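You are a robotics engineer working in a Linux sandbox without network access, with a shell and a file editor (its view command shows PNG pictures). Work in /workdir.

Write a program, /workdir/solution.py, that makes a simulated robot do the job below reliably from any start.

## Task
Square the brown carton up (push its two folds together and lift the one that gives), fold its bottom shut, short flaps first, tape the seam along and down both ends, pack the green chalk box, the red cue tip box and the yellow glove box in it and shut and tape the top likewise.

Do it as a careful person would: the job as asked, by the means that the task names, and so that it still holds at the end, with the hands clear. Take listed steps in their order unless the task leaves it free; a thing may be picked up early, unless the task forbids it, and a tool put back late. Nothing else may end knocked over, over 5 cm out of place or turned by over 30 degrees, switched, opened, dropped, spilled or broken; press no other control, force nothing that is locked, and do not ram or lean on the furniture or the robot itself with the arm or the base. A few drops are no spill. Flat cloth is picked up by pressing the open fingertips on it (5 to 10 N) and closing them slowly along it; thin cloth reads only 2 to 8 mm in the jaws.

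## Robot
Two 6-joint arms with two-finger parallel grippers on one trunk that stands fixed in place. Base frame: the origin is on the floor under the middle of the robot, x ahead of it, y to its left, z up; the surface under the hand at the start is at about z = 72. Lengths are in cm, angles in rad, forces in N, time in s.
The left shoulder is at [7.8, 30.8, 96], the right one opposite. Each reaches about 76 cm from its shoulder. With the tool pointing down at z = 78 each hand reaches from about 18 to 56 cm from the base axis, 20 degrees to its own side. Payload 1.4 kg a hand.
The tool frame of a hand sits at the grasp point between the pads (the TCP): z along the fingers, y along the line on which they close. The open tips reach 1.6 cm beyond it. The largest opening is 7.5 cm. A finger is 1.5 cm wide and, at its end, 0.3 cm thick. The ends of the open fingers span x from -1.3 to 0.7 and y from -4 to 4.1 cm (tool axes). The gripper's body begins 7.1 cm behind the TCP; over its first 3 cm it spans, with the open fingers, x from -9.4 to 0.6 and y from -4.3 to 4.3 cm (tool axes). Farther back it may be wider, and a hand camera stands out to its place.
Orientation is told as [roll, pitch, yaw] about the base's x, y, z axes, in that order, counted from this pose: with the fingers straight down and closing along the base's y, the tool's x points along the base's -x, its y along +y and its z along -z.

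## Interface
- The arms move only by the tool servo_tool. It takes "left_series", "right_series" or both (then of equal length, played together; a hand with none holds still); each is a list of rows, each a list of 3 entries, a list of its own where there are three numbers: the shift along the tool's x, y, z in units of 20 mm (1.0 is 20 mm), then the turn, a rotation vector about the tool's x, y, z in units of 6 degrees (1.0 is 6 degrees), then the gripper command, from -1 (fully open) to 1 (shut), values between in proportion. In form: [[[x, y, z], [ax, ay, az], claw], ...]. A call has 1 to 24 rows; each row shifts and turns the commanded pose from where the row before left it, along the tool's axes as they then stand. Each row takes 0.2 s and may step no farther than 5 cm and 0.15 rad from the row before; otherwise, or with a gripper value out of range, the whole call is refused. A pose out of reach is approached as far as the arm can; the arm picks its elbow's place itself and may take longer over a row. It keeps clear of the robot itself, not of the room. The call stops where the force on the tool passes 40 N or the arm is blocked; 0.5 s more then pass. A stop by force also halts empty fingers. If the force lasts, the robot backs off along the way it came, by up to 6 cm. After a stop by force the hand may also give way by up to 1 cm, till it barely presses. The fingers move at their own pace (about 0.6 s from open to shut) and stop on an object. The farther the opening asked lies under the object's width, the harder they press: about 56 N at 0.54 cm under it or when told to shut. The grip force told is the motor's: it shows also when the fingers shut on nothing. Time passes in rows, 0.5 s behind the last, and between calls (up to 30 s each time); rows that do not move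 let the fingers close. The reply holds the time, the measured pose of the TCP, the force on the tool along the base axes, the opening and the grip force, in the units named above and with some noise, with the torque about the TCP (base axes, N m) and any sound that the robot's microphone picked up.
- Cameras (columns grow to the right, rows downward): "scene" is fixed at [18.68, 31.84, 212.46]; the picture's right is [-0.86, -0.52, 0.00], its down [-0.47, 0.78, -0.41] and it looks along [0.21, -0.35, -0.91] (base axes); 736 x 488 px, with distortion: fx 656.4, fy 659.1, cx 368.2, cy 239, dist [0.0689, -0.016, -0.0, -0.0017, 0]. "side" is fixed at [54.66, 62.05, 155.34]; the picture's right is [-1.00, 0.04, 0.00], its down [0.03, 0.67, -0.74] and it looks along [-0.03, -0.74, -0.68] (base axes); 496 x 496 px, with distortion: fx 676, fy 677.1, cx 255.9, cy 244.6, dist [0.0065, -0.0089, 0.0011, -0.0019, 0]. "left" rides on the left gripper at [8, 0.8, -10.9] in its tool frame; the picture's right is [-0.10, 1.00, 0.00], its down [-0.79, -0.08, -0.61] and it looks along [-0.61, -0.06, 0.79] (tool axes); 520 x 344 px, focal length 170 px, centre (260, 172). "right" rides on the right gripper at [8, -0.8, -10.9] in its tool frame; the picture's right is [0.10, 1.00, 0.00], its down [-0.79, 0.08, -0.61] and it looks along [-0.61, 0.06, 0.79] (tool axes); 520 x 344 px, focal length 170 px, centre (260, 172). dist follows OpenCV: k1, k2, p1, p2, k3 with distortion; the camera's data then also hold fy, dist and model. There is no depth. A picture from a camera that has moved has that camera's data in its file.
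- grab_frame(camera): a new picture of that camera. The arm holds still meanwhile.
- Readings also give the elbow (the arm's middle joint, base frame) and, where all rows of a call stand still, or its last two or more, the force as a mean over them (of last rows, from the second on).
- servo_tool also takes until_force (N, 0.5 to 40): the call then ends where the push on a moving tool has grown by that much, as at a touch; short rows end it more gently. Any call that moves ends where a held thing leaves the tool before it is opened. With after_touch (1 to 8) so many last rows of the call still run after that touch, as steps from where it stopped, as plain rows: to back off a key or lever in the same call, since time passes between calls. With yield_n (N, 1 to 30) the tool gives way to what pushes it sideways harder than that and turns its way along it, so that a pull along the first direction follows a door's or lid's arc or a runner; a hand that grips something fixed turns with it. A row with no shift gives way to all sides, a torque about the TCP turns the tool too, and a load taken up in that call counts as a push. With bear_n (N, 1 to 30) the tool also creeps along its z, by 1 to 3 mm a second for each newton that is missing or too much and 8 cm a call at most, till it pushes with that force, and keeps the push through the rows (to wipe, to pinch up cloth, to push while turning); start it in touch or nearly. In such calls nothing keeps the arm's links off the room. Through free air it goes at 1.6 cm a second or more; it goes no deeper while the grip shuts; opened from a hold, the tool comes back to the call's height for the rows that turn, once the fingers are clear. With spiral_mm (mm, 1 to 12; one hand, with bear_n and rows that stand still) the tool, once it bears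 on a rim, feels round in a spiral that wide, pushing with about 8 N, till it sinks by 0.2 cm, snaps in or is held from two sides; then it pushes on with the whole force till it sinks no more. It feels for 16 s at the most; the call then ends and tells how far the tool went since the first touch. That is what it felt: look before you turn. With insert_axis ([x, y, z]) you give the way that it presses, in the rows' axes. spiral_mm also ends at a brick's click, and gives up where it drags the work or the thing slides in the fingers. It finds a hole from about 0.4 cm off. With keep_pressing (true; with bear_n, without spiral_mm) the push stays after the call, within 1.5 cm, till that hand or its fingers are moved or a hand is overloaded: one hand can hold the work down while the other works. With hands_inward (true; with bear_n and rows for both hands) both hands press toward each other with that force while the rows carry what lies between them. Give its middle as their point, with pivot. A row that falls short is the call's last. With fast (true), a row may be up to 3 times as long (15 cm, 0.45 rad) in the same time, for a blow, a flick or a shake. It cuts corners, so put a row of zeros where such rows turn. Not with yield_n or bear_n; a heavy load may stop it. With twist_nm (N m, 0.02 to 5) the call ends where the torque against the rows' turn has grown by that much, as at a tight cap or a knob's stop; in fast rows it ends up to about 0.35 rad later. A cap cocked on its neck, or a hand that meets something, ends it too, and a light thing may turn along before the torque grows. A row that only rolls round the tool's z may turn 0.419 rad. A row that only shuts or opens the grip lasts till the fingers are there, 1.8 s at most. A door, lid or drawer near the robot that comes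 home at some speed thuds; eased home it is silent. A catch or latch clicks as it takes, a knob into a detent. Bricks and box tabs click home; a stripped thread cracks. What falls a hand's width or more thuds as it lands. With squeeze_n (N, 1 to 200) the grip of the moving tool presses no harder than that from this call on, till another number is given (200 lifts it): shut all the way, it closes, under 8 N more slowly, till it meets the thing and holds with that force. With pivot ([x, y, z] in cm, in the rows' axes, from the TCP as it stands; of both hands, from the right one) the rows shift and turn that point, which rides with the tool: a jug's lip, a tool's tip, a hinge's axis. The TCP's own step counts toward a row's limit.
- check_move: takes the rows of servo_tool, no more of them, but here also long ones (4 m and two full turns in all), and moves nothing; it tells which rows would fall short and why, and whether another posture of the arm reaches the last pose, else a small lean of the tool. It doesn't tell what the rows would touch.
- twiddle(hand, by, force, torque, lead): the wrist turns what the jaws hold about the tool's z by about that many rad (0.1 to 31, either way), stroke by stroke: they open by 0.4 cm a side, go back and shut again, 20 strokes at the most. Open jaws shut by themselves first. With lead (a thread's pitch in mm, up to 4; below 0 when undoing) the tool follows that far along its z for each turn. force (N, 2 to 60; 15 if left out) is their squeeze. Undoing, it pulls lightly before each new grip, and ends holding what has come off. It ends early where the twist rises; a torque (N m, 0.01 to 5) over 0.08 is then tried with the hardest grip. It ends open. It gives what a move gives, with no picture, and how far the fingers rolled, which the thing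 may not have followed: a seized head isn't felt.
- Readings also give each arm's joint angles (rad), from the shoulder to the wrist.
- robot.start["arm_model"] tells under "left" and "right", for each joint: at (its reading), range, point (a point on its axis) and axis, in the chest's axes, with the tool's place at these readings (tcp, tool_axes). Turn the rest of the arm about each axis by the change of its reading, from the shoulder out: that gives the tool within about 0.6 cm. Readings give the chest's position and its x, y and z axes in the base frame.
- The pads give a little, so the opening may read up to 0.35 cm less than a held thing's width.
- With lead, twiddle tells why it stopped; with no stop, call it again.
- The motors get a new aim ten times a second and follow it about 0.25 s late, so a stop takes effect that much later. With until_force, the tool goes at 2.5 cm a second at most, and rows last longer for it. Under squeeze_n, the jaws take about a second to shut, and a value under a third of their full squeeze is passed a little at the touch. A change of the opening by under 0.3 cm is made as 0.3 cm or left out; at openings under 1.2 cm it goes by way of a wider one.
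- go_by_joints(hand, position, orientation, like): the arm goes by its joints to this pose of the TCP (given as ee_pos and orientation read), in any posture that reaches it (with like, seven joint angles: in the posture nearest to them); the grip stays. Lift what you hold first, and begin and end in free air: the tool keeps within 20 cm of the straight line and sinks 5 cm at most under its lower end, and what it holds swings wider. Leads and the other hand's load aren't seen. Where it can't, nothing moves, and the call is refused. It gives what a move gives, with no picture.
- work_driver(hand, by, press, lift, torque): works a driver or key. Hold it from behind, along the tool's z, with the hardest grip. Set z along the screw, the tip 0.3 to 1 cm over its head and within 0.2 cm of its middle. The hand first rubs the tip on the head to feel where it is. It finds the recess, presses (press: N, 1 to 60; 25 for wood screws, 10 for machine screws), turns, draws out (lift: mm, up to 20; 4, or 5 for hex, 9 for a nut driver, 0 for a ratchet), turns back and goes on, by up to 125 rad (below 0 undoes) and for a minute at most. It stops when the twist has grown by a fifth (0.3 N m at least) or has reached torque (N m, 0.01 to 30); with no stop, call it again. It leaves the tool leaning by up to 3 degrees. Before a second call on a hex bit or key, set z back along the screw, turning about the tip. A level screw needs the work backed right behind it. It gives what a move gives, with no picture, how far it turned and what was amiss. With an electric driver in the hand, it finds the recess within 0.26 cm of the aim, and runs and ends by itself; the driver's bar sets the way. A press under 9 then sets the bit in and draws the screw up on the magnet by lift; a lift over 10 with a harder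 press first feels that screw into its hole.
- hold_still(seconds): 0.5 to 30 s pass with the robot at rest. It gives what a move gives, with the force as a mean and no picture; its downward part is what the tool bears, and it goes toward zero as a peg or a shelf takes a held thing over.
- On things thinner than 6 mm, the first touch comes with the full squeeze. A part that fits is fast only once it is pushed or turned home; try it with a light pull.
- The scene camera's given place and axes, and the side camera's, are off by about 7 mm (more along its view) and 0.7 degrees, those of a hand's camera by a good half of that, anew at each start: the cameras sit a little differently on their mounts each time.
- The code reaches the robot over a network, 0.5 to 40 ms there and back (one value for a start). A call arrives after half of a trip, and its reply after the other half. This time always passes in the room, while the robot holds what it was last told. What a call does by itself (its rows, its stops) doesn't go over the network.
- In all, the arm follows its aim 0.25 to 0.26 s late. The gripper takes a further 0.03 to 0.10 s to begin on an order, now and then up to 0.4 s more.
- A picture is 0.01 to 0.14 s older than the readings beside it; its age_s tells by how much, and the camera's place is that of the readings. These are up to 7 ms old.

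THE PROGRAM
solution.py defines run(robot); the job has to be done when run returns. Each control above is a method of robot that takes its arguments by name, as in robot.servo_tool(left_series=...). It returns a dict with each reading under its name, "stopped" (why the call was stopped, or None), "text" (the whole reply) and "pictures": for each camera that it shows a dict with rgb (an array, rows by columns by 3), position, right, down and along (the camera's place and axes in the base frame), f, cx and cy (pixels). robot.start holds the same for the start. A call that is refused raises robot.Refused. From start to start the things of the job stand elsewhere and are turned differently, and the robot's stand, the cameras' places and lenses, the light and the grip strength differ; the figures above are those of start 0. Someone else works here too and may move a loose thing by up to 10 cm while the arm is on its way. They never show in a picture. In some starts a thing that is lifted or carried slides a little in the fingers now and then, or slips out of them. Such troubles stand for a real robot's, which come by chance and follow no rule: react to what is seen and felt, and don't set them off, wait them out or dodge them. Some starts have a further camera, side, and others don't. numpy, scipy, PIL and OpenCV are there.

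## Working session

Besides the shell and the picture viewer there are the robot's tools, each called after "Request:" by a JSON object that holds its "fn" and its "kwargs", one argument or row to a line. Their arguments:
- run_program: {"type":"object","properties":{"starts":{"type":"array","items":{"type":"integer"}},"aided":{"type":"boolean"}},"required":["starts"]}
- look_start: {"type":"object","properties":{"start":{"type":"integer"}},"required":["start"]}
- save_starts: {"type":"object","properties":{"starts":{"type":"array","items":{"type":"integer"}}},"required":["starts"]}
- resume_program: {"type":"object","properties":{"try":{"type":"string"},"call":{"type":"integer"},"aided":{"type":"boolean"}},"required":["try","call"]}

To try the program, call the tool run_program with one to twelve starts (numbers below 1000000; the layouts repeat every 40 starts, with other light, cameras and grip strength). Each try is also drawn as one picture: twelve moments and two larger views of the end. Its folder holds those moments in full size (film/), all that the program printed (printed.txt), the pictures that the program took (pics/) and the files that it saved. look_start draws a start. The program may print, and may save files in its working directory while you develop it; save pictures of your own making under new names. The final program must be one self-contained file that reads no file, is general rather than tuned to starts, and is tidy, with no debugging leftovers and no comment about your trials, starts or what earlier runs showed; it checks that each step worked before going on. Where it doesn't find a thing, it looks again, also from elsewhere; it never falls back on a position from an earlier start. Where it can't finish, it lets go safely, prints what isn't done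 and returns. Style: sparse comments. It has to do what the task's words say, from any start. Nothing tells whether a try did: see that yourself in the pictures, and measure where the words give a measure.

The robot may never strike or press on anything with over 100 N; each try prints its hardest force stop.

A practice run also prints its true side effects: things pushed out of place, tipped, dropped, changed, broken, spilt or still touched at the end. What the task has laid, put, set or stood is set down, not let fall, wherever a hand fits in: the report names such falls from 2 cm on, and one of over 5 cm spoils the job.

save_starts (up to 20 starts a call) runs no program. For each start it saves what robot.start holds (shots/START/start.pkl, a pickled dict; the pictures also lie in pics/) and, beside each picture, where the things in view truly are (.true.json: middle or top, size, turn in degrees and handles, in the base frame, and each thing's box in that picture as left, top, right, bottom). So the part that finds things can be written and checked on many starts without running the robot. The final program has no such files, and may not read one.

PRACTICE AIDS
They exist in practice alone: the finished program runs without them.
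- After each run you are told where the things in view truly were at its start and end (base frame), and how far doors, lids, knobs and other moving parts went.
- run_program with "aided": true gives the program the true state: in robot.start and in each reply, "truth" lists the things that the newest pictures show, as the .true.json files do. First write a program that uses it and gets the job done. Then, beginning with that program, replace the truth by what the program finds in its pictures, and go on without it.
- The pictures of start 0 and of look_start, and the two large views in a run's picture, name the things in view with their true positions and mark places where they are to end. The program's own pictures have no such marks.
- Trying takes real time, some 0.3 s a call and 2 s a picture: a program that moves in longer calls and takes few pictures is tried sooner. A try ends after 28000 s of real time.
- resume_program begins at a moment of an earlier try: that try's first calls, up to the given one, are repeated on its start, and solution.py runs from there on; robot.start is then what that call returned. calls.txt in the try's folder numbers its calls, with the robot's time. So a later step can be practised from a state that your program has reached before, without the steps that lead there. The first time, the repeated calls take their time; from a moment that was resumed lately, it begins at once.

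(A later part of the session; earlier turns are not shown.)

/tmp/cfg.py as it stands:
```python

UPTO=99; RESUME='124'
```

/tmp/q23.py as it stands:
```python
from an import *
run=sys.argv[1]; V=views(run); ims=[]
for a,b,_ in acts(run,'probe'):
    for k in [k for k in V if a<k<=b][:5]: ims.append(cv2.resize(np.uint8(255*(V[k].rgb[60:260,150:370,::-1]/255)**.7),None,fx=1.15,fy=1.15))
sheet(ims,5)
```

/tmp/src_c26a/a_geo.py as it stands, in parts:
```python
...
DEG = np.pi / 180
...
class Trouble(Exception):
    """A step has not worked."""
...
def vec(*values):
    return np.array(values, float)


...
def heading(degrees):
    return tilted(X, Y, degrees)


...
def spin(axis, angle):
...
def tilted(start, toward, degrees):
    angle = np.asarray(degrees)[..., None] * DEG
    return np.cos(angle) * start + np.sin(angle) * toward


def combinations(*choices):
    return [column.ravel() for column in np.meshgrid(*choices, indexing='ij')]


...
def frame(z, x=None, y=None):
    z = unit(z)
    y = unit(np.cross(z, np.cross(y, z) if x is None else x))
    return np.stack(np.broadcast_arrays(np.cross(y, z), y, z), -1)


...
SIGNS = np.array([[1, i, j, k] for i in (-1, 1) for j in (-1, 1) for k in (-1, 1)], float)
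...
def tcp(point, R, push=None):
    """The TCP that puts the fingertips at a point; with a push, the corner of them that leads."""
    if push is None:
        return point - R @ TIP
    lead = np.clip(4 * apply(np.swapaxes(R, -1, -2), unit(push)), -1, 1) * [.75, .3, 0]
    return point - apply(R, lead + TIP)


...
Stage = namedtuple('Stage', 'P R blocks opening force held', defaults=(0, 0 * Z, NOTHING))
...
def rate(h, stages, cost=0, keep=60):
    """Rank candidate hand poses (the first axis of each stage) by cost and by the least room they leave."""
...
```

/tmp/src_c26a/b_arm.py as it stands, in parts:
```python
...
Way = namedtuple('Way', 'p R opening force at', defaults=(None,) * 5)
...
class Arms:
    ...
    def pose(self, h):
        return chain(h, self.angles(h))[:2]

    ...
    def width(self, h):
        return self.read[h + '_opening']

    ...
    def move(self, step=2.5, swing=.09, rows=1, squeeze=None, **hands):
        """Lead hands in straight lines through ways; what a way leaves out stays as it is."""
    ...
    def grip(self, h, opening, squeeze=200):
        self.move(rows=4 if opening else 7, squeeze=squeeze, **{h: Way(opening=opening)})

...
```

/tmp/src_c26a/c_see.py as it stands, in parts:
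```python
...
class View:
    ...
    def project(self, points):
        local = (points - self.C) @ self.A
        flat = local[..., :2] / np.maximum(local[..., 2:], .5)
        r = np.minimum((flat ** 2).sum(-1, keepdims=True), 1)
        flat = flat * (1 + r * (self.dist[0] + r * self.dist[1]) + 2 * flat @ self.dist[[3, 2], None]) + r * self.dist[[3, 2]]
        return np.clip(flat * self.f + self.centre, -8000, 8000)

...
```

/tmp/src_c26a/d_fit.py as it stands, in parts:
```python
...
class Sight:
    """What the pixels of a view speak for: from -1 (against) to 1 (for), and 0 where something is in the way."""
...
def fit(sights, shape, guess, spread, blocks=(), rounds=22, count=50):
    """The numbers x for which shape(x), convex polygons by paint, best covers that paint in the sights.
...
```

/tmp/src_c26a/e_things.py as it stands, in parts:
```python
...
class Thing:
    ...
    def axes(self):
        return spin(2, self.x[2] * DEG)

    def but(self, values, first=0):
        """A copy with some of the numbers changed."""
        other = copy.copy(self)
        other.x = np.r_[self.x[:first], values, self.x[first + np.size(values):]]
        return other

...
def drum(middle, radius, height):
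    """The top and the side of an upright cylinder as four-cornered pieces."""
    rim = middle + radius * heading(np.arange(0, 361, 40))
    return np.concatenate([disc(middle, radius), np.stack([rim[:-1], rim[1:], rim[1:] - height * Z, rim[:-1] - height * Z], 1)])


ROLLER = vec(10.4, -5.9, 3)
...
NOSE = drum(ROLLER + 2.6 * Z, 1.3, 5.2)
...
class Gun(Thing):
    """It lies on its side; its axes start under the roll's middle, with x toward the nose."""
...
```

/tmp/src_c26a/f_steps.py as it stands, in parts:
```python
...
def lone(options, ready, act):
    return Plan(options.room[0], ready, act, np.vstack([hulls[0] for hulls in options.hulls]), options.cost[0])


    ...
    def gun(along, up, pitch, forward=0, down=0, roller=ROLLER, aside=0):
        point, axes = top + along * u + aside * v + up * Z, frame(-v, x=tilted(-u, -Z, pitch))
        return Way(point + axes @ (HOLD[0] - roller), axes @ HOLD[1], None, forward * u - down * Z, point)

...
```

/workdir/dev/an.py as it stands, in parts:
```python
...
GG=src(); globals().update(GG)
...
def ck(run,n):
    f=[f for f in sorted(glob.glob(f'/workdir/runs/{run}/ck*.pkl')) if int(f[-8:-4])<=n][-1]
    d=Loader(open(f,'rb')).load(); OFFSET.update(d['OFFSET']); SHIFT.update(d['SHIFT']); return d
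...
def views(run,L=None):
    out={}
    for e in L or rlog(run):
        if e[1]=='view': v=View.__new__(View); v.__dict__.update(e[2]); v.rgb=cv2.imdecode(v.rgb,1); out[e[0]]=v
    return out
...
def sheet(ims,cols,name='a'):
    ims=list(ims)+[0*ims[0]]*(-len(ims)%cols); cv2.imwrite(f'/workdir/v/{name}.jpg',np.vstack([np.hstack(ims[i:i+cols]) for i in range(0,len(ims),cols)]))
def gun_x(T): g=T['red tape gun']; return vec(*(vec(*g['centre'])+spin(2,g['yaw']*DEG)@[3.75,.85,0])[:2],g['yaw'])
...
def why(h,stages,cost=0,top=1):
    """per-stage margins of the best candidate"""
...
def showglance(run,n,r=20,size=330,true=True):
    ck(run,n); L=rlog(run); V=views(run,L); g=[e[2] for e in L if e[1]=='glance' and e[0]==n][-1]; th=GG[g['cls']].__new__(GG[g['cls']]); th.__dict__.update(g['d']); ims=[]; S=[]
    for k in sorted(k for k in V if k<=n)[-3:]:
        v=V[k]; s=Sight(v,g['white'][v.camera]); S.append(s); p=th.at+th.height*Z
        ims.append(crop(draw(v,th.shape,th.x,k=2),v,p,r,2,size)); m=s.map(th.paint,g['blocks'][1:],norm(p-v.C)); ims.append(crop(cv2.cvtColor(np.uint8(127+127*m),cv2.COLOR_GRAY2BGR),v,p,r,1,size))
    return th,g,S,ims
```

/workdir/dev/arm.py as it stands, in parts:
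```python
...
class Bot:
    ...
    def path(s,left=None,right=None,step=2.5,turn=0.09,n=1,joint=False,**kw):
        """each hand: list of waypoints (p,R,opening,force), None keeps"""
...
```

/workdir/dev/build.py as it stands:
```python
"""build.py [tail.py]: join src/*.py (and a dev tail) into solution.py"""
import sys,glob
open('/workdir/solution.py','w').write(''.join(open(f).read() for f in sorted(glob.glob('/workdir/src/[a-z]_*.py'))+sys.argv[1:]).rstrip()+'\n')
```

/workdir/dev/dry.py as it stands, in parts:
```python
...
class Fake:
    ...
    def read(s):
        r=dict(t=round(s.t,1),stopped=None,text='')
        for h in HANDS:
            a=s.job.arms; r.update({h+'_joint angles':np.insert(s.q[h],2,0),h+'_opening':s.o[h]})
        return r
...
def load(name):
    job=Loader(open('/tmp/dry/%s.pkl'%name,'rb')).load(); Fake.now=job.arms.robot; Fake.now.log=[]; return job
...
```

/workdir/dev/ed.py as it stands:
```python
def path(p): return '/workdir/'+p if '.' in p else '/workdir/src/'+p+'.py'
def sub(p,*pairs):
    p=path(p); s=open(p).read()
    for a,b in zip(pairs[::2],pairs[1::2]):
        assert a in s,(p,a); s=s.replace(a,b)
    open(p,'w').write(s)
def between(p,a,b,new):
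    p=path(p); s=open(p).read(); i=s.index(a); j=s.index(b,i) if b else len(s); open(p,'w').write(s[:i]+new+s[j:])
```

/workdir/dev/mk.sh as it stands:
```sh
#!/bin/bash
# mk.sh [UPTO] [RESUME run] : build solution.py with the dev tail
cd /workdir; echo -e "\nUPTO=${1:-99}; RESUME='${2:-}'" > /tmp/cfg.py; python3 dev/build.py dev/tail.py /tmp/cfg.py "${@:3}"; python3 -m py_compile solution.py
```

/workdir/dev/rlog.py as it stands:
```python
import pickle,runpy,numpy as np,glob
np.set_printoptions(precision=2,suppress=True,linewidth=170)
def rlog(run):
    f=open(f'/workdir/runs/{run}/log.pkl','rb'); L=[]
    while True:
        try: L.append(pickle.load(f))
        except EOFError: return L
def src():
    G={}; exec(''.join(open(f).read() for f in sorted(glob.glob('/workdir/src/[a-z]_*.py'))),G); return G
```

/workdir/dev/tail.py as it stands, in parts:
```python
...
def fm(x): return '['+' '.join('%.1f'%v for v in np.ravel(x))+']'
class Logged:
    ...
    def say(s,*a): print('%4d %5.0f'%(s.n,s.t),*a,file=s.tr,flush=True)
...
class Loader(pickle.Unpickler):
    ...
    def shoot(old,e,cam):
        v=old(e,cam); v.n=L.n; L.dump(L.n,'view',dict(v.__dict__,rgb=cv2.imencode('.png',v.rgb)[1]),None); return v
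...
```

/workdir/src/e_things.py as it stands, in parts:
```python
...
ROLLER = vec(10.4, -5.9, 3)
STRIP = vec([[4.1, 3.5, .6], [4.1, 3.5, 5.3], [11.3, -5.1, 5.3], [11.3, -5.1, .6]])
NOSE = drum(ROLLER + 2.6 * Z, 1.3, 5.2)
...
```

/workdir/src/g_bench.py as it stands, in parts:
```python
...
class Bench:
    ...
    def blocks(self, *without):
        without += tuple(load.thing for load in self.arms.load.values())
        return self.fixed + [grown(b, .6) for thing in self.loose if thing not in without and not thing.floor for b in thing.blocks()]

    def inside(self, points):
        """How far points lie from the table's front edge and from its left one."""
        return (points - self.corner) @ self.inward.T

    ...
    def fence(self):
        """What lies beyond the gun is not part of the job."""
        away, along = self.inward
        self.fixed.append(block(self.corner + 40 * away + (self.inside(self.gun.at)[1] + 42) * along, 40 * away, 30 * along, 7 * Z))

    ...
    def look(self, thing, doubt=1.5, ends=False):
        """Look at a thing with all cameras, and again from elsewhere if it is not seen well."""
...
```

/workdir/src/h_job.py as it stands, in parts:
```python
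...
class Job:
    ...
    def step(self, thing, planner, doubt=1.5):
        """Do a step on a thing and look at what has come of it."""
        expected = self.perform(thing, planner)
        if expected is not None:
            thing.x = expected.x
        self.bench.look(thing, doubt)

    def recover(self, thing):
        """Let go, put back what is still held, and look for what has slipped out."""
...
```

```bash
cd /workdir && cat > /tmp/q25.py <<'EOF'
from an import *
d=ck('124_start254',296); job=d['job']; bench=job.bench; gun=bench.gun; blocks=bench.blocks(gun); print(gun.x,[np.round(b[0]) for b in blocks])
for closing,spot in ((27,ROLLER+1.3*Z),(27,vec(7.2,-2,4.3))):
  for change in (vec(0,0,0),vec(4,-4,0),vec(8,-8,10),vec(10,-3,-20),vec(0,-8,0)):
    c,lean,aside=combinations((closing,closing+180),(-40,-25,-10,0,10,25,40),(-10,0,10))
    y=heading(gun.x[2]+c); R=frame(tilted(tilted(-Z,np.cross(y,Z),lean),y,aside),y=y); P=gun.at+gun.axes@spot+0*y
    poses=[gun.x+u*change for u in np.linspace(0,1,5)]
    Ps=[x*[1,1,0]+72*Z+spin(2,x[2]*DEG)@spot+0*y for x in poses]; Rs=[spin(2,(x[2]-gun.x[2])*DEG)@R for x in poses]
    print(change,end=''); why('right',[Stage(P+4*Z,R,blocks,4.5)]+[Stage(Ps[k],Rs[k],blocks,4.5) for k in (0,2,4)]+[Stage(Ps[4]+4*Z,Rs[4],blocks,4.5)],abs(lean)/40+abs(aside)/10)
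EOF
dev/py /tmp/q25.py
```

```text
[  7.68 -39.14 -57.73] [array([ 0.,  0., 22.]), array([87., 28., 72.]), array([ 44., -44.,  83.]), array([ 48., -49.,  85.]), array([  5., -84.,  85.]), array([ -9., -82.,  72.]), array([29.,  3., 81.]), array([ 48., -10.,  81.]), array([43.,  3., 81.]), array([34., -9., 81.]), array([32.,  1., 89.]), array([44., -7., 89.]), array([41.,  0., 92.]), array([36., -7., 92.]), array([44., 19., 73.]), array([ 59., -14.,  74.]), array([65., -3., 74.])]
[0. 0. 0.]   right room-1.5 cost1.0 lim1:0.9 skin#5:-1.5 skin#5:-1.5 skin#5:-1.5 lim1:0.9
[ 4. -4.  0.]   right room-1.5 cost1.0 lim1:0.9 skin#5:-1.5 skin#5:-1.5 skin#5:-1.4 link#4:-0.3
[ 8. -8. 10.]   right room-6.7 cost1.0 lim1:0.9 skin#5:-1.5 link#4:-1.2 skin#4:-6.7 skin#4:-6.7
[ 10.  -3. -20.]   right room-1.5 cost1.0 lim1:0.9 skin#5:-1.5 skin#5:-0.9 skin#5:-0.9 link#4:1.1
[ 0. -8.  0.]   right room-10.7 cost1.0 lim1:0.9 skin#5:-1.5 skin#5:-6.1 skin#5:-10.7 skin#5:-2.1
[0. 0. 0.]   right room-1.7 cost1.2 guard:0.7 skin#5:-1.7 skin#5:-1.7 skin#5:-1.7 guard:0.7
[ 4. -4.  0.]   right room-1.7 cost1.2 guard:0.7 skin#5:-1.7 skin#5:-1.7 skin#5:-1.7 link#4:1.7
[ 8. -8. 10.]   right room-2.7 cost1.2 guard:0.7 skin#5:-1.7 skin#5:0.1 link#4:-2.7 link#4:-2.7
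[ 10.  -3. -20.]   right room-1.7 cost1.2 guard:0.7 skin#5:-1.7 skin#5:-0.2 link#4:2.3 link#4:2.3
[ 0. -8.  0.]   right room-5.7 cost1.2 guard:0.7 skin#5:-1.7 skin#5:-3.5 skin#5:-5.7 lim1:0.8
```

```bash
cd /workdir && cat > /tmp/q26.py <<'EOF'
from an import *
ims=[]
for run,n in (('124_start254',296),('124_start230',348),('124_start235',240)):
    d=ck(run,n); bench=d['job'].bench; V=views(run); v=[v for k,v in V.items() if k<=n and v.camera=='scene'][-1]
    k=5; gx,gy=np.meshgrid(np.arange(-20,65,1/k),np.arange(5,-100,-1/k)); P=np.dstack([gx,gy,0*gx+73])
    im=cv2.remap(v.rgb[...,::-1],np.float32(v.project(P)),None,cv2.INTER_CUBIC); im=np.uint8(255*(im/255)**.7)
    for b in bench.fixed[1:]+bench.gun.blocks():
        c=(SIGNS@b)[:,:2]; h=cv2.convexHull(np.int32(np.c_[(c[:,0]+20)*k,(5-c[:,1])*k])); cv2.polylines(im,[h],True,(0,255,0),1)
    ims.append(im); print([np.round(b,0).tolist() for b in bench.fixed[4:-1]])
sheet(ims,3)
EOF
dev/py /tmp/q26.py; grep -n "^def leaflet" -A32 src/d_fit.py
```

```text
[[[5.0, -84.0, 85.0], [18.0, 13.0, 0.0], [3.0, -4.0, 0.0], [0.0, 0.0, 13.0]]]
[[[17.0, -83.0, 85.0], [16.0, 16.0, 0.0], [3.0, -4.0, 0.0], [0.0, 0.0, 13.0]]]
[[[23.0, -88.0, 85.0], [16.0, 16.0, 0.0], [3.0, -4.0, 0.0], [0.0, 0.0, 13.0]]]
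166:def leaflet(points):
167-    """The blocks of the tent-shaped leaflet, from the spots on its face; others may stand to its right."""
168-    points = points[(points[:, 2] > TABLE + 5) & (points[:, 2] < TABLE + 27) & (norm(points[:, :2], axis=1) < 110)]
169-    best = 0, None, None
170-    for angle in np.arange(-90, 0, .5):
171-        foot = points @ heading(angle) - .58 * (points[:, 2] - TABLE)
172-        counts, edges = np.histogram(foot, 400, (0, 100))
173-        counts = np.convolve(counts, np.ones(5), 'same')
174-        best = max(best, (counts.max(), angle, abs(foot - edges[counts.argmax()]) < .9), key=lambda b: b[0])
175-    if best[0] < 100:
176-        return []
177-    away, along, face = heading(best[1]), heading(best[1] + 90), points[best[2]]
178-    middle = (np.median(face @ away - .58 * (face[:, 2] - TABLE)) * away + TABLE * Z
179-              + (np.percentile(face @ along, 98.5) - 20) * along)
180-    slope = 13.25 * Z + 7.65 * away
181-    back = 4 * unit(np.cross(slope, along)) * np.sign(np.cross(slope, along) @ away)
182-    return [block(middle + slope + back, 22.5 * along, slope, back)] + [
183-        block(middle + (15 + deep) * away - right * along + 13.25 * Z, 22.5 * along, deep * away, 13.25 * Z)
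184-        for deep, right in ((2.5, 0), (5, 56))]
185-
```

View /workdir/v/a.jpg

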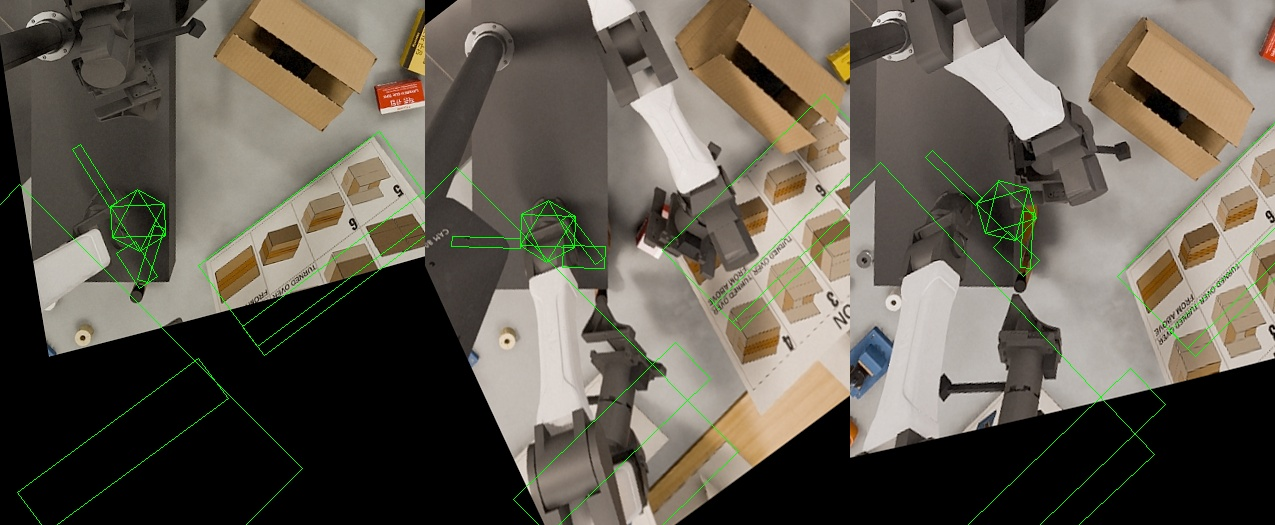

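```bash
cd /workdir && cat > /tmp/q27.py <<'EOF'
from an import *
import json
out=[]
for n in range(40):
    T={}
    for f in glob.glob(f'/workdir/shots/{n}/pics/*.true.json'):
        j=json.load(open(f)); 
        for o in (j['things'] if isinstance(j,dict) else j): T[o['name']]=o
    for f in sorted(glob.glob('/workdir/runs/1[12]*_start*/log.pkl')):
        if int(f.split('start')[1].split('/')[0])%40==n and '125_' not in f:
            G=[e[2] for e in rlog(f.split('/')[3]) if e[1]=='glance']; T={**G[-1]['T'],**G[0]['T'],**T} if G else T; break
    if 'red tape gun' not in T: continue
    g=gun_x(T); e=heading(45)[:2]
    far=[(round(float((g[:2]-o['centre'][:2])@e)),k.split()[-1]) for k,o in T.items() if 'centre' in o and (g[:2]-o['centre'][:2])@e>5 and 'gun' not in k]
    out.append('%d:%s'%(n,min(far) if far else '-'))
print(*out)
EOF
dev/py /tmp/q27.py 2>&1 | tail -3 | cut -c1-1200
```

```text
0:- 1:- 2:- 3:- 4:- 5:- 6:- 7:- 8:- 9:- 10:(26, 'collar') 11:- 12:(33, 'collar') 13:(28, 'collar') 14:(24, 'collar') 15:- 16:- 17:- 18:- 19:- 20:- 21:- 22:(38, 'collar') 23:(24, 'collar') 24:(29, 'collar') 25:(26, 'collar') 26:(26, 'collar') 27:(33, 'collar') 28:(27, 'collar') 29:(29, 'ring') 30:(26, 'collar') 31:(28, 'collar') 32:(27, 'collar') 33:(32, 'collar') 34:(32, 'collar') 35:(27, 'ring') 36:(29, 'collar') 37:(31, 'collar') 38:(33, 'collar') 39:(22, 'collar')
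```

```bash
cd /workdir && cat > /tmp/e2.py <<'EOF'
from ed import *
sub('g_bench', "(self.inside(self.gun.at)[1] + 42)", "(self.inside(self.gun.at)[1] + 47)")
EOF
dev/py /tmp/e2.py; cat > /tmp/x.py <<'EOF'

def probe(job):
    bench,arms,gun=job.bench,job.arms,job.bench.gun
    bench.fixed.pop(); bench.fence()
    bench.look(gun); home=gun.x.copy()
    def tow(spot,change,opening,feel=()):
        def planner():
            blocks=bench.blocks(gun)
            c,lean,aside=combinations((27,207),(-40,-25,-10,0,10,25,40),(-10,0,10))
            y=heading(gun.x[2]+c); R=frame(tilted(tilted(-Z,np.cross(y,Z),lean),y,aside),y=y); P=gun.at+gun.axes@spot+0*y
            poses=[gun.x+u*change for u in np.linspace(0,1,5)]
            Ps=[x*[1,1,0]+72*Z+spin(2,x[2]*DEG)@spot+0*y for x in poses]; Rs=[spin(2,(x[2]-gun.x[2])*DEG)@R for x in poses]
            o=rate('right',[Stage(P+4*Z,R,blocks,opening)]+[Stage(Ps[k],Rs[k],blocks,opening) for k in (0,2,4)]+[Stage(Ps[4]+4*Z,Rs[4],blocks,opening)],abs(lean)/40+abs(aside)/10,1); i=o.index[0]
            L.say('  choice',c[i],lean[i],aside[i])
            def down(p):
                for dz in (2.8,2.2,1.6,1,.5,0):
                    arms.move(step=.3,right=Way(p+dz*Z)); off=arms.pose('right')[0]-p-dz*Z
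                    if off[2]>.6: L.say('  touch at tip z',fm([arms.pose('right')[0][2]-73.6]),fm(arms.read['right_force'])); return False
                L.say('  free',fm(off),fm(arms.read['right_force'])); return True
            def act(arms):
                if feel:
                    arms.grip('right',0)
                    for s in feel:
                        p=tcp(gun.at+gun.axes@vec(*s,3.6),R[i]); arms.move(right=Way(p+4*Z)); L.say('  feel',s); down(p); bench.eyes.shoot('right'); arms.move(right=Way(p+4*Z))
                    return
                if down(P[i]):
                    bench.eyes.shoot('right'); arms.grip('right',0,25); L.say('  width',arms.width('right'),fm(arms.read['right_force'])); bench.eyes.shoot('right')
                    arms.move(step=.8,swing=.06,right=[Way(p[i],r[i]) for p,r in zip(Ps[1:],Rs[1:])]); L.say('  width',arms.width('right'),fm(arms.pose('right')[0]-Ps[4][i])); bench.eyes.shoot('right')
                    arms.grip('right',opening); bench.eyes.shoot('right'); arms.move(step=1,right=Way(Ps[4][i]+4*Z)); bench.eyes.shoot('right'); L.say('  want',fm(poses[-1]))
                    return gun.but(poses[-1])
                bench.eyes.shoot('right'); arms.move(right=Way(P[i]+4*Z))
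            return lone(o,{'right':Way(P[i]+4*Z,R[i],opening)},act)
        try: job.step(gun,planner,2)
        except Trouble as e: L.say('TROUBLE',e); job.recover(gun)
    tow(vec(8,-3,4.8),0*X,0,((8.9,-2),(7.5,-2.6),(6.6,-4.3),(8.8,-4.2),(10.6,-5.9)))
    tow(vec(7.5,-2.5,4.8),vec(5,-3,-12),3.5)
    tow(ROLLER+1.8*Z,home-gun.x,5)
    raise Trouble('probe over')
Job.tape=probe
EOF
dev/mk.sh 99 124 /tmp/x.py && echo ok
```

```text
ok
```

Request:
{"fn": "resume_program", "kwargs": {
  "try": "124_start254",
  "call": 290,
  "aided": true
}}

```text
start 254: the program ran to its end; ended at 763 s after 124 calls; force stops 0; side effects: none; picture: runs/126_start254/film.png
truly, at the start (base frame, cm): brown carton middle [37.5, -13.4, 72.2], turned -143.0 degrees; green chalk box middle [41.9, 12.6, 73.4], turned 80.0 degrees; brown carton inside top [34.8, -9.8, 79.8], turned -143.0 degrees; red cue tip box middle [59.5, -14.0, 73.5], turned -167.0 degrees; yellow glove box middle [53.7, 6.5, 73.7], turned 69.0 degrees; brown carton back wall middle [25.6, -22.4, 73.1], turned to 178.0 degrees (shut 90.0, open 0.0); brown carton back top flap middle [31.0, -29.5, 73.1], turned to 0.0 degrees (shut 90.0, open 0.0); brown carton front top flap middle [42.9, -20.4, 72.2], turned to 0.0 degrees (shut 90.0, open 0.0); carton leaflet middle [43.7, -42.6, 85.3], turned -143.0 degrees; brown carton back bottom flap middle [20.2, -15.4, 73.1], turned to 0.0 degrees (shut 90.0, open 0.0); brown carton left top flap middle [45.5, -18.0, 72.8], turned to 0.0 degrees (shut 90.0, open 0.0); brown carton left wall middle [40.3, -11.2, 72.8], turned to 2.0 degrees (shut 90.0, open 0.0); brown carton front bottom flap middle [32.2, -6.3, 72.2], turned to 0.0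 degrees (shut 90.0, open 0.0); brown carton left bottom flap middle [35.2, -4.5, 72.8], turned to 0.0 degrees (shut 90.0, open 0.0); red tape gun middle [5.7, -36.5, 74.9], turned -60.0 degrees
truly, at the end (base frame, cm): brown carton middle [34.6, -8.8, 84.6], turned -32.0 degrees; green chalk box middle [44.6, 18.8, 73.4], turned 171.0 degrees; brown carton inside top [38.7, -2.3, 89.1], turned -32.0 degrees; red cue tip box middle [59.8, -13.9, 73.5], turned -169.0 degrees; yellow glove box middle [64.7, -3.3, 73.7], turned 69.0 degrees; brown carton front bottom flap middle [36.2, -6.3, 92.1], turned to 51.5 degrees (shut 90.0, open 0.0); brown carton front top flap middle [34.6, -8.8, 75.8], turned to 1.2 degrees (shut 90.0, open 0.0); brown carton left bottom flap middle [32.7, 1.3, 89.0], turned to 94.6 degrees (shut 90.0, open 0.0); brown carton right bottom flap middle [45.3, -6.3, 89.0], turned to 95.6 degrees (shut 90.0, open 0.0); brown carton left wall middle [29.5, 3.5, 84.6], turned to 87.4 degrees (shut 90.0, open 0.0); red tape gun middle [10.9, -37.7, 74.9], turned -84.0 degrees; brown carton back bottom flap middle [41.8, 1.3, 92.1], turned to 51.7 degrees (shut 90.0, open 0.0); brown carton right wall middle [48.4, -8.5, 84.6], turned to 87.4 degrees (shut 90.0, open 0.0); brown carton left top flap middle [29.6, 3.4, 76.2], turned to 1.2 degrees (shut 90.0, open 0.0); cracked collar middle [-3.2, -61.9, 72.9], turned -135.0 degrees; brown carton right top flap middle [48.4, -8.5, 76.2], turned to -0.0 degrees (shut 90.0, open 0.0)
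truly, parts that move: brown carton back wall turns from 90 (shut) to 0 (open) degrees: 178 at the start, 92.6 to 178 on the way, 92.6 at the end; brown carton back top flap turns from 90 (shut) to 0 (open) degrees: 0 at the start, 0 to 1.6 on the way, 1.6 at the end; brown carton front top flap turns from 90 (shut) to 0 (open) degrees: 0 at the start, 0 to 1.3 on the way, 1.2 at the end; brown carton back bottom flap turns from 90 (shut) to 0 (open) degrees: 0 at the start, 0 to 51.8 on the way, 51.7 at the end; brown carton left top flap turns from 90 (shut) to 0 (open) degrees: 0 at the start, 0 to 1.2 on the way, 1.2 at the end; brown carton left wall turns from 90 (shut) to 0 (open) degrees: 2 at the start, 2 to 87.4 on the way, 87.4 at the end; brown carton front bottom flap turns from 90 (shut) to 0 (open) degrees: 0 at the start, 0 to 51.5 on the way, 51.5 at the end; brown carton left bottom flap turns from 90 (shut) to 0 (open) degrees: 0 at the start, 0 to 94.6 on the way, 94.6 at the end
STOPPED taping its bottom : probe over t753
```

```bash
cd /workdir && cut -c1-150 runs/126_start254/trace.txt | grep -v "plan \|done \|choice"; dev/py /tmp/q23.py 126_start254
```

```text
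 290   596 STEP 4 taping its bottom
 296   609   see tape gun off0.9 [7.7 -39.2 -58.3] err [-0.6 0.2 1.7] z2.9 tilt0 f0.73/0.8 cpu0.8
 301   616   see tape gun None [7.7 -39.2 -58.3] err [-0.6 0.2 1.7] z2.9 tilt0 f-0.66/0.1 cpu0.8
 307   629   see tape gun off0.3 [7.9 -39.0 -58.5] err [-0.4 0.4 1.5] z2.9 tilt0 f0.81/1.3 cpu0.8
 309   637  ACT probe
 311   640   feel (8.9, -2)
 317   646   free [0.1 -0.2 0.1] [-0.1 -0.9 3.4]
 320   648   feel (7.5, -2.6)
 323   651   touch at tip z [5.8] [1.0 0.5 10.3]
 326   652   feel (6.6, -4.3)
 332   658   free [-0.4 -0.2 0.1] [0.5 -0.4 3.2]
 335   660   feel (8.8, -4.2)
 338   663   touch at tip z [5.8] [-1.3 -0.3 9.4]
 341   665   feel (10.6, -5.9)
 344   668   touch at tip z [6.0] [0.8 -0.4 9.9]
 352   678   see tape gun off0.3 [7.7 -39.0 -58.1] err [-0.6 0.3 1.9] z2.9 tilt0 f0.81/1.3 cpu0.8
 357   685   see tape gun None [7.7 -39.0 -58.1] err [-0.6 0.3 1.9] z2.9 tilt0 f0.48/0.6 cpu0.8
 363   695   see tape gun off0.3 [7.9 -39.0 -58.6] err [-0.5 0.3 1.4] z2.9 tilt0 f0.80/1.3 cpu0.9
 365   702  ACT probe
 371   709   free [-0.2 -0.0 0.2] [-0.2 0.0 2.5]
 373   712   width 1.44 [0.3 0.4 2.2]
 375   714   width 1.4 [-0.2 0.2 -0.0]
 380   717   want [12.9 -42.0 -70.6]
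 386   724   see tape gun off1.1 [11.9 -41.5 -70.5] err [-0.1 0.2 0.5] z2.9 tilt0 f0.79/1.6 cpu0.8
 390   728   see tape gun off0.2 [11.7 -41.5 -70.5] err [-0.3 0.2 0.5] z2.9 tilt0 f0.78/1.2 cpu0.9
 390   728  ACT probe
 396   735   free [-0.1 -0.1 0.2] [0.5 -0.7 3.5]
 398   738   width 2.45 [2.1 1.4 3.3]
 400   740   width 2.41 [0.1 -1.0 0.3]
 405   744   want [7.7 -39.2 -58.3]
 411   753   see tape gun off11.7 [12.0 -41.1 -82.7] err [-0.1 0.2 1.3] z2.9 tilt0 f0.79/1.7 f0.79/1.7 cpu4.7
 411   753 STOPPED probe over
```

View /workdir/v/a.jpg

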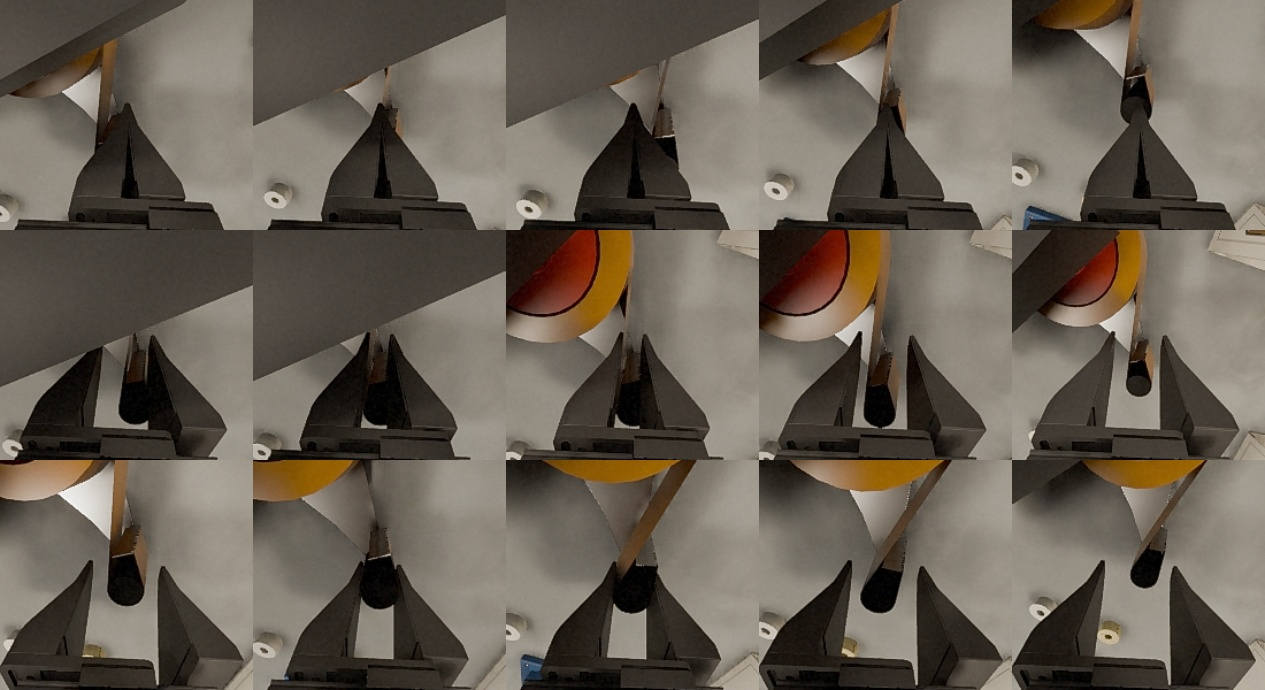

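```bash
cd /workdir; awk '/STEP 4/{exit} 1' runs/124_start230/trace.txt | grep  "ACT\|STEP\|TROUB\|see red\|see green\|see yellow\|corner" | cut -c1-110; cat dev/lay.py | head -30 | cut -c1-200
```

```text
   0     0 STEP 0 finding the things
  54    88   corner [44.2 28.8 72.0] [-45.3] offsets [-0.3 0.7 0.2 2.6 -0.8 -0.0] [-0.3 0.4 0.2 -3.8 -1.7 -1.5
  54    88 STEP 1 squaring the carton up
  58   122   see red box off0.6 [54.8 5.6 56.8] err [-0.3 0.3 0.8] z1.5 tilt0 f0.87/1.6 cpu0.4
  59   123  ACT picking
  74   148   see red box off0.3 [26.0 -40.2 59.9] err [-0.7 -0.3 -0.1] z1.5 tilt0 f0.77/2.6 f0.68/2.7 cpu0.6
  79   156   see yellow box off0.5 [61.5 -3.9 34.7] err [-0.2 -0.4 1.7] z1.7 tilt0 f0.80/1.9 cpu0.4
  79   156  ACT sliding
  88   170   see yellow box off0.6 [67.1 -5.5 33.4] err [-0.2 0.0 0.4] z1.7 tilt0 f0.82/3.1 f0.62/3.1 cpu0.6
  95   185  ACT dragging
 108   226   see green box off0.5 [44.1 14.9 64.1] err [-0.3 -0.5 0.1] z1.4 tilt0 f0.88/1.5 cpu0.4
 108   226  ACT picking
 122   253   see green box off1.3 [45.7 18.9 -23.4] err [-0.2 0.5 2.6] z1.4 tilt0 f0.79/2.8 f0.55/3.0 cpu0.7
 127   261  ACT dragging
 141   284  ACT squaring
 167   340  ACT overfolding
 178   368 STEP 2 standing it up
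 183   377  ACT standing_up
 201   419  ACT shifting
 217   446  ACT shifting
 229   466 STEP 3 folding its bottom shut
 236   483  ACT folding_shorts
 275   549  ACT folding_long
 297   588  ACT folding_long
 305   597  TROUBLE a flap does not go down @ bend:1415 < act:1533 < act:2786 < perform:2239 < perform:2788 < 
 322   626  ACT folding_long
"""top-down drawings of a bench"""
from dry import *
def bench_of(n):
    r=Fake.now=Fake(n); r.n=n; r.log=[]; r.pics=0; job=r.job=Job(r); job.begin(); return job
COL={'green':(0,160,0),'red':(0,0,220),'yellow':(0,200,220),'brown':(40,90,150),'roll':(200,0,200)}
def pic(b,txt='',extra=(),k=3.0):
    W,H=int(105*k),int(85*k); im=np.full((H,W,3),255,np.uint8); px=lambda P:np.int32(np.stack([(45-P[...,1])*k,(85-P[...,0])*k],-1))
    def blk(bl,c):
        P=px(SIGNS@bl); cv2.polylines(im,[cv2.convexHull(P)],True,c,1)
    for bl in b.fixed[1:]+[PLATE]: blk(bl,(150,150,150))
    cv2.polylines(im,[px(b.corner+np.array([[90,0],[0,0],[0,120]])@b.inward)],False,(0,0,0),1)
    for h in HANDS:
        cv2.circle(im,tuple(map(int,px(BASE[h]))),int(50*k),(230,220,200),1); cv2.circle(im,tuple(map(int,px(BASE[h]))),4,(0,0,0),-1)
    for t in b.loose:
        if isinstance(t,Gun):
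            for bl in t.blocks(): blk(bl,COL[t.paint])
        elif not t.floor: cv2.polylines(im,[cv2.convexHull(px(t.outline()))],True,COL[t.paint],2)
    for P,c in extra: cv2.polylines(im,[cv2.convexHull(px(P))],True,c,1)
    cv2.putText(im,txt,(3,14),0,.5,(0,0,0),1); return im
def jobpic(job,n): return pic(job.bench,n,[(Standing(np.zeros(8)).outline(job.work),(255,150,0))])
def sheet(ims,cols,name='a'):
    ims=list(ims)+[0*ims[0]+255]*(-len(ims)%cols); cv2.imwrite(f'/workdir/v/{name}.png',np.vstack([np.hstack(ims[i:i+cols]) for i in range(0,len(ims),cols)]))
if __name__=='__main__':
    sheet([jobpic(load(n) if '_' in n else bench_of(int(n)),n) for n in sys.argv[1:]],min(4,len(sys.argv)-1))
```

```bash
cd /workdir && cat > /tmp/q28.py <<'EOF'
from an import *
old=GG['GUN_PAINTS']['roll']
def wall(a,b): return vec([[*a,.6],[*a,5.3],[*b,5.3],[*b,.6]])
roll=drum(5.4*Z,5.45,4.9)
M={'old':old,'new':np.concatenate([roll,wall((4.9,2.4),(9.3,-6.45)),NOSE[8:]]),'tab':np.concatenate([roll,wall((4.9,2.4),(9.3,-6.45)),wall((11.2,-4.9),(9.4,-3.6)),NOSE[8:]])}
E={k:[] for k in M}
for run in sorted(os.path.basename(f) for f in glob.glob('/workdir/runs/124_*')):
    L=rlog(run); V=views(run,L); G=[(e[0],e[2]) for e in L if e[1]=='glance' and e[2]['cls']=='Gun' and e[2]['T']['red tape gun']['call']>=e[0]-3]
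    for n,g in G[::max(1,len(G)//6)][:6]:
        S=[Sight(V[k],g['white'][V[k].camera]) for k in sorted(k for k in V if k<=n)[-3:]]; x=gun_x(g['T'])
        for k,m in M.items():
            GG['GUN_PAINTS']['roll']=m; gun=Gun(x); f=fit(S,gun.shape,x+[.5,-.5,3],vec(*gun.spread)*1.5,g['blocks'][1:]); E[k].append([*(f.x-x),f.fill,f.score,x[0]<14,f.seen])
for k,e in E.items():
    e=np.array(e)
    for under in (0,1):
        a=e[(e[:,5]==under)&(e[:,6]>.5)]; print(k,under,len(a),'mean',a[:,:5].mean(0),'rms',np.sqrt((a[:,:3]**2).mean(0)),'max',abs(a[:,:3]).max(0))
EOF
time dev/py /tmp/q28.py; grep -n "class Fake" -A25 dev/dry.py | cut -c1-220; grep -n "haul\|shoving\|nudging\|press_and_drag\|tacky\|trailing" src/*.py dev/dry.py | cut -c1-170
```

```text
old 0 46 mean [ -0.45   0.23   0.04   0.74 316.44] rms [0.52 0.46 0.66] max [1.08 1.08 1.91]
old 1 14 mean [ -1.6    1.19   6.6    0.82 147.3 ] rms [ 2.23  2.45 13.94] max [ 5.22  5.88 39.37]
new 0 46 mean [ -0.41   0.18   0.31   0.78 331.53] rms [0.48 0.43 0.69] max [0.91 1.05 1.96]
new 1 14 mean [ -1.3    1.45   6.45   0.83 154.88] rms [ 1.88  2.85 14.34] max [ 4.33  6.05 36.91]
tab 0 46 mean [ -0.42   0.18   0.25   0.78 331.34] rms [0.48 0.43 0.68] max [0.91 1.06 1.86]
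tab 1 14 mean [ -1.3    1.44   6.41   0.83 154.57] rms [ 1.88  2.85 14.37] max [ 4.36  6.05 37.19]
7:class Fake:
8-    class Refused(Exception): pass
9-    def __init__(s,n):
10-        st,s.T=util.load(n); s.start=st; s.t=0; s.calls=0; s.warn={}; s.tag=''; s.sq={h:0 for h in HANDS}
11-        s.q={h:np.delete(st[h+'_joint angles'],2) for h in HANDS}; s.c={h:chain(h,s.q[h])[:2] for h in HANDS}; s.o={h:7.5 for h in HANDS}
12-    def read(s):
13-        r=dict(t=round(s.t,1),stopped=None,text='')
14-        for h in HANDS:
15-            a=s.job.arms; r.update({h+'_joint angles':np.insert(s.q[h],2,0),h+'_opening':s.o[h]})
16-        return r
17-    def servo_tool(s,left_series=None,right_series=None,**k):
18-        S={h:v for h,v in (('left',left_series),('right',right_series)) if v}; s.calls+=1
19-        for i in range(len(next(iter(S.values())))):
20-            for h,v in S.items():
21-                d,a,c=map(np.array,v[i]); p,R=s.c[h]
22-                assert norm(d)*2<5 and norm(a)*6*DEG<.15,('row too long',h,i,d,a)
23-                s.c[h]=(p+R@d*2,R@Rotation.from_rotvec(a*6*DEG).as_matrix()); s.o[h]=float((1-c)*3.75); s.q[h],m=joints(h,*s.c[h])
24-                s.sq[h]=k.get('squeeze_n',s.sq[h] if s.o[h]==0 else 0)
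25-                if s.o[h]==0 and s.sq[h] in (15,200): s.o[h]=5 if s.sq[h]==15 else 2
26-                for n,x in (('limit',10*m+.1),('guard',guard(h,s.q[h],s.o[h])+.5)):
27-                    if x<0: key=s.tag+' '+h[0]+n; s.warn[key]=min(s.warn.get(key,0),round(float(x),1))
28-            x=apart(*[hull(chain(h,s.q[h])) for h in HANDS]); s.t+=.2
29-            if x<-1 and os.environ.get('TB'): print(round(x,1),[(f.name,f.lineno) for f in traceback.extract_stack()[-6:-1]],s.q)
30-            if x<.3: key=s.tag+' arms'; s.warn[key]=min(s.warn.get(key,9),round(float(x),1))
31-        s.t+=.5; return s.read()
32-    def hold_still(s,seconds): s.t+=seconds; return s.read()
src/a_geo.py:100:def tacky(R, face=Z):
src/f_steps.py:23:        R = tacky(cone(-Z, (15, 35, 55), 8))
src/f_steps.py:432:    A, B = frame(tilted(-Z, np.cross(across, Z), lean), y=flip[:, None] * across), tacky(cone(-Z, (25, 35, 45, 52), 24))
src/f_steps.py:522:def press_and_drag(arms, h, p, shift, force=7):
src/f_steps.py:537:def nudging(gun, goal, blocks):
src/f_steps.py:566:def trailing(gun, spots, shift):
src/f_steps.py:573:def hauling(gun, goal, blocks):
src/f_steps.py:575:    spots, R = np.vstack([ROLLER + 2.6 * Z, 4.2 * heading(np.arange(0, 360, 45)) + 5.4 * Z]), tacky(cone(-Z, (25, 35, 50), 12))
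src/f_steps.py:578:    start, poses = trailing(gun, spots[k], shift)
src/f_steps.py:590:        press_and_drag(arms, 'right', P[i], shift[i], 10)
src/f_steps.py:596:def shoving(gun, goal, blocks):
src/f_steps.py:600:    start, poses = trailing(gun, 5.45 * heading(side) + 2.7 * Z, far[:, None] * way)
src/f_steps.py:679:    pull, R = unit(shift), tacky(cone(-Z, (0, 20, 35, 45, 55, 65), 24))
src/f_steps.py:688:            press_and_drag(arms, h, p, shift, box.pressure)
src/h_job.py:373:            self.step(gun, lambda: better(way(gun, pose, self.bench.blocks(gun)) for way in (nudging, hauling, shoving)), 2)
real	2m35.161s
user	2m33.796s
sys	0m1.610s
```

```bash
cd /workdir && cat > /tmp/e3.py <<'EOF'
from ed import *
sub('e_things', "STRIP = vec([[4.1, 3.5, .6], [4.1, 3.5, 5.3], [11.3, -5.1, 5.3], [11.3, -5.1, .6]])", "STRIP = vec([[4.9, 2.4, .6], [4.9, 2.4, 5.3], [9.3, -6.45, 5.3], [9.3, -6.45, .6]])")
EOF
dev/py /tmp/e3.py; cat > /tmp/q29.py <<'EOF'
from an import *
ims=[]
for run,n in (('124_start230',343),('124_start230',446)):
    th,g,S,im=showglance(run,n,14,210); ims+=im; x=gun_x(g['T']); print(th.x,x,g['before'])
    for y in (th.x,x+[-.5,-.3,0]): f=fit(S,th.shape,y,vec(.3,.3,1),g['blocks'][1:]); print(f)
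sheet(ims,6)
EOF
dev/py /tmp/q29.py; sed -n 1,125p src/d_fit.py
```

```text
[  7.49 -32.81 -22.18] [ 11.82 -39.94 -43.  ] [  7.49 -32.81 -22.18]
Fit(x=array([  8.27, -34.51, -22.89]), fill=np.float64(0.9376845406129324), seen=np.float64(1.1205800058519881), score=np.float64(138.0451452282729))
Fit(x=array([ 11.53, -40.27, -42.83]), fill=np.float64(0.935392208958035), seen=np.float64(1.0174467577631479), score=np.float64(210.35213481582346))
[  8.21 -42.42 -12.29] [ 12.36 -39.45 -35.  ] [ 13.59 -44.07 -44.61]
Fit(x=array([  8.23, -42.32, -11.65]), fill=np.float64(0.8124416141793993), seen=np.float64(1.3132078179332063), score=np.float64(177.6330477110355))
Fit(x=array([ 11.87, -39.7 , -33.95]), fill=np.float64(0.8477262075545814), seen=np.float64(1.3522822154147043), score=np.float64(196.14681596432763))

# ---------------------------------------------------------------- finding things

# Hue (degrees), its tolerance and half the usual saturation.
PAINTS = {'brown': (44.5, 10.5, .19), 'yellow': (22, 12, .2), 'red': (85, 11, .25), 'green': (-63, 22, .14),
          'tape': (40, 12, .5)}
GRID = np.stack(np.meshgrid(np.arange(-5., 95), np.arange(-75., 55), [TABLE], indexing='ij'), -1)[:, :, 0]


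class Sight:
    """What the pixels of a view speak for: from -1 (against) to 1 (for), and 0 where something is in the way."""

    def __init__(self, view, white, loads=True):
        self.view, self.maps, hulls = view, {}, []
        for h, (angles, width, held) in view.arms.items():
            c = chain(h, angles + OFFSET[h])
            body = skin(c, width, held if loads else NOTHING)
            hulls += ([body[norm(body[:, :3] - view.C, axis=1) > 6] + [0, 0, 0, .25], links(c)] if h == view.camera
                      else [body + [0, 0, 0, .6], hull(c)])
        hulls, blocks = np.vstack(hulls), [grown(b, .4) for b in TRUNK]
        rows, columns = view.rgb.shape[:2]
        pixels = np.stack(np.meshgrid(np.arange(1.5, columns, 4), np.arange(1.5, rows, 4)), -1)
        self.rays = (view.rays(pixels.reshape(-1, 2)) @ view.A.T).reshape(*pixels.shape[:2], 3)
        away = hulls[:, :3] - view.C
        far = norm(away, axis=1)
        wide = np.sqrt(np.maximum(1 - ((hulls[:, 3] + .015 * far) / far) ** 2, 0))
        self.hidden = (self.rays @ unit(away[wide > 0]).T > wide[wide > 0]).any(-1) | (self.depth(blocks) < np.inf)
        r, g, b = np.moveaxis(cv2.GaussianBlur(view.rgb.astype(np.float32), (0, 0), .6) / np.float32(unit(white) * 3 ** .5), -1, 0)
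        self.level = (r + g + b) / 3
        self.hue, self.strength = np.arctan2(r - g, g - b) / DEG, np.hypot(r - g, g - b) / (self.level + 10)
        middle = self.depth([block(vec(36, -5, TABLE), 18 * X, 28 * Y, .1 * Z)]) < np.inf
        plain = self.level[self.shown(self.hidden | ~middle) & (self.strength < .08)]
        self.level /= np.percentile(plain, 75) if len(plain) > 200 else white.mean()

    def depth(self, blocks):
        found = np.full(self.rays.shape[:2], np.inf)
        for b in blocks:
            dual = np.linalg.inv(b[1:])
            start, pace = (self.view.C - b[0]) @ dual, self.rays @ dual + 1e-9
            enter, leave = ((-np.sign(pace) - start) / pace).max(-1), ((np.sign(pace) - start) / pace).min(-1)
            found = np.where(np.maximum(enter, 0) < leave, np.minimum(found, enter), found)
        return found

    def shown(self, hidden):
        return cv2.resize(np.float32(hidden), self.level.shape[::-1]) < .3

    def shows(self, point, radius):
        """How well the surroundings of a point are seen."""
        spots = np.int32(self.view.project(point + radius * heading(np.arange(0, 360, 30))) // 4)
        within = ((spots >= 0) & (spots < self.hidden.shape[::-1])).all(1)
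        free = ~self.hidden[spots[within, 1], spots[within, 0]]
        return free.sum() * self.view.f[0] / (norm(point - self.view.C) + 20) * (self.view.A[:, 2] @ (point - self.view.C) > 0)

    def likeness(self, paint):
        if paint == 'table':
            return np.minimum(2 - self.strength / .07, (self.level - .52) / .1)
        if paint == 'dark':
            return (.5 - self.level) / .12
        if paint == 'roll':
            return np.max([np.minimum(self.likeness(other), most) for other, most in (('tape', 1), ('hub', .2), ('brown', 0))], 0)
        if paint == 'hub':
            return np.maximum(self.likeness('red'), np.minimum((.3 - self.level) / .08, 0))
        hue, tolerance, half = PAINTS[paint]
        value = np.minimum(2 * self.strength / half - 2, (tolerance - abs(self.hue - hue)) / 3)
        label = np.minimum(np.maximum(self.level - 1.1, .4 - self.level) / .1 - 1, 0)
        return np.where(self.strength < .2, np.maximum(value, label), value) if paint in BOXES else value

    def map(self, paint, blocks=(), far=1e3):
        """Blocks nearer than `far` hide what is sought; those behind it may look like it, and so count less."""
        if paint not in self.maps:
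            self.maps[paint] = np.clip(self.likeness(paint), -1, 1).astype(np.float32)
        depth = self.depth(blocks)
        votes = self.maps[paint] * self.shown(self.hidden | (depth < far))
        return np.where(self.shown(depth < np.inf), votes, np.minimum(votes, .3 * votes))


def heat(sights, paint, height, blocks=()):
    """The mean vote of the sights over the table's grid, at a height above it."""
    total, count = 0, .5
    for sight in sights:
        where = np.float32(sight.view.project(GRID + height * Z))
        vote = cv2.remap(sight.map(paint, blocks), where, None, cv2.INTER_LINEAR)
        total, count = total + vote, count + (vote != 0)
    return np.float32(total / count)


def peak(votes, size):
    return GRID[np.unravel_index(cv2.blur(votes, (size, size)).argmax(), votes.shape)]


Fit = namedtuple('Fit', 'x fill seen score')


def fit(sights, shape, guess, spread, blocks=(), rounds=22, count=50):
    """The numbers x for which shape(x), convex polygons by paint, best covers that paint in the sights.

    Also gives the balance of the votes inside the outline, and in how many views' worth it is seen."""
    rng, guess, spread = np.random.default_rng(0), vec(*guess), vec(*spread)
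    first = shape(guess[None])
    middle, layers = np.mean([polygons[0].mean((0, 1)) for polygons in first.values()], 0), []
    for sight in sights:
        far = norm(middle - sight.view.C)
        if (middle - sight.view.C) @ sight.view.A[:, 2] > .4 * far:
            layers += [(sight.view, paint, sight.map(paint, blocks, far), far / sight.view.f[0]) for paint in first]

    def cover(corners, votes):
        low = np.clip(corners.min((0, 1)) // 16, 0, votes.shape[::-1])
        part = votes[low[1]:max(corners[..., 1].max() // 16 + 2, 0), low[0]:max(corners[..., 0].max() // 16 + 2, 0)]
        mask = np.zeros(part.shape, np.uint8)
        for polygon in np.int32(corners - 16 * low) if part.size else ():
            cv2.fillConvexPoly(mask, polygon, 1, cv2.LINE_8, 4)
        return part[mask.view(bool)]

    mean, cov = guess, np.diag(spread ** 2)
    for k in range(rounds):
        tries = mean + rng.normal(size=(count * (3 if k < 2 else 1), len(mean))) @ np.linalg.cholesky(cov).T
        drawn, score = shape(tries), -.3 * (((tries - guess) / spread) ** 2).sum(1)
        for view, paint, votes, scale in layers:
            score += [cover(corners, votes).sum() * scale * .2 for corners in np.int32(16 * view.project(drawn[paint]))]
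        best = tries[np.argsort(-score)[:count // 5]]
        step, mean = best - mean, best.mean(0)
        cov = .45 * cov + .55 * (.3 * step.T @ step / len(best) + .7 * np.cov(best.T)) + 1e-6 * np.diag(spread ** 2)
    drawn, total, shown, seen = shape(mean[None]), 0, 1e-6, 0
    for view, paint, votes, scale in layers:
        corners = view.project(drawn[paint][0])
```

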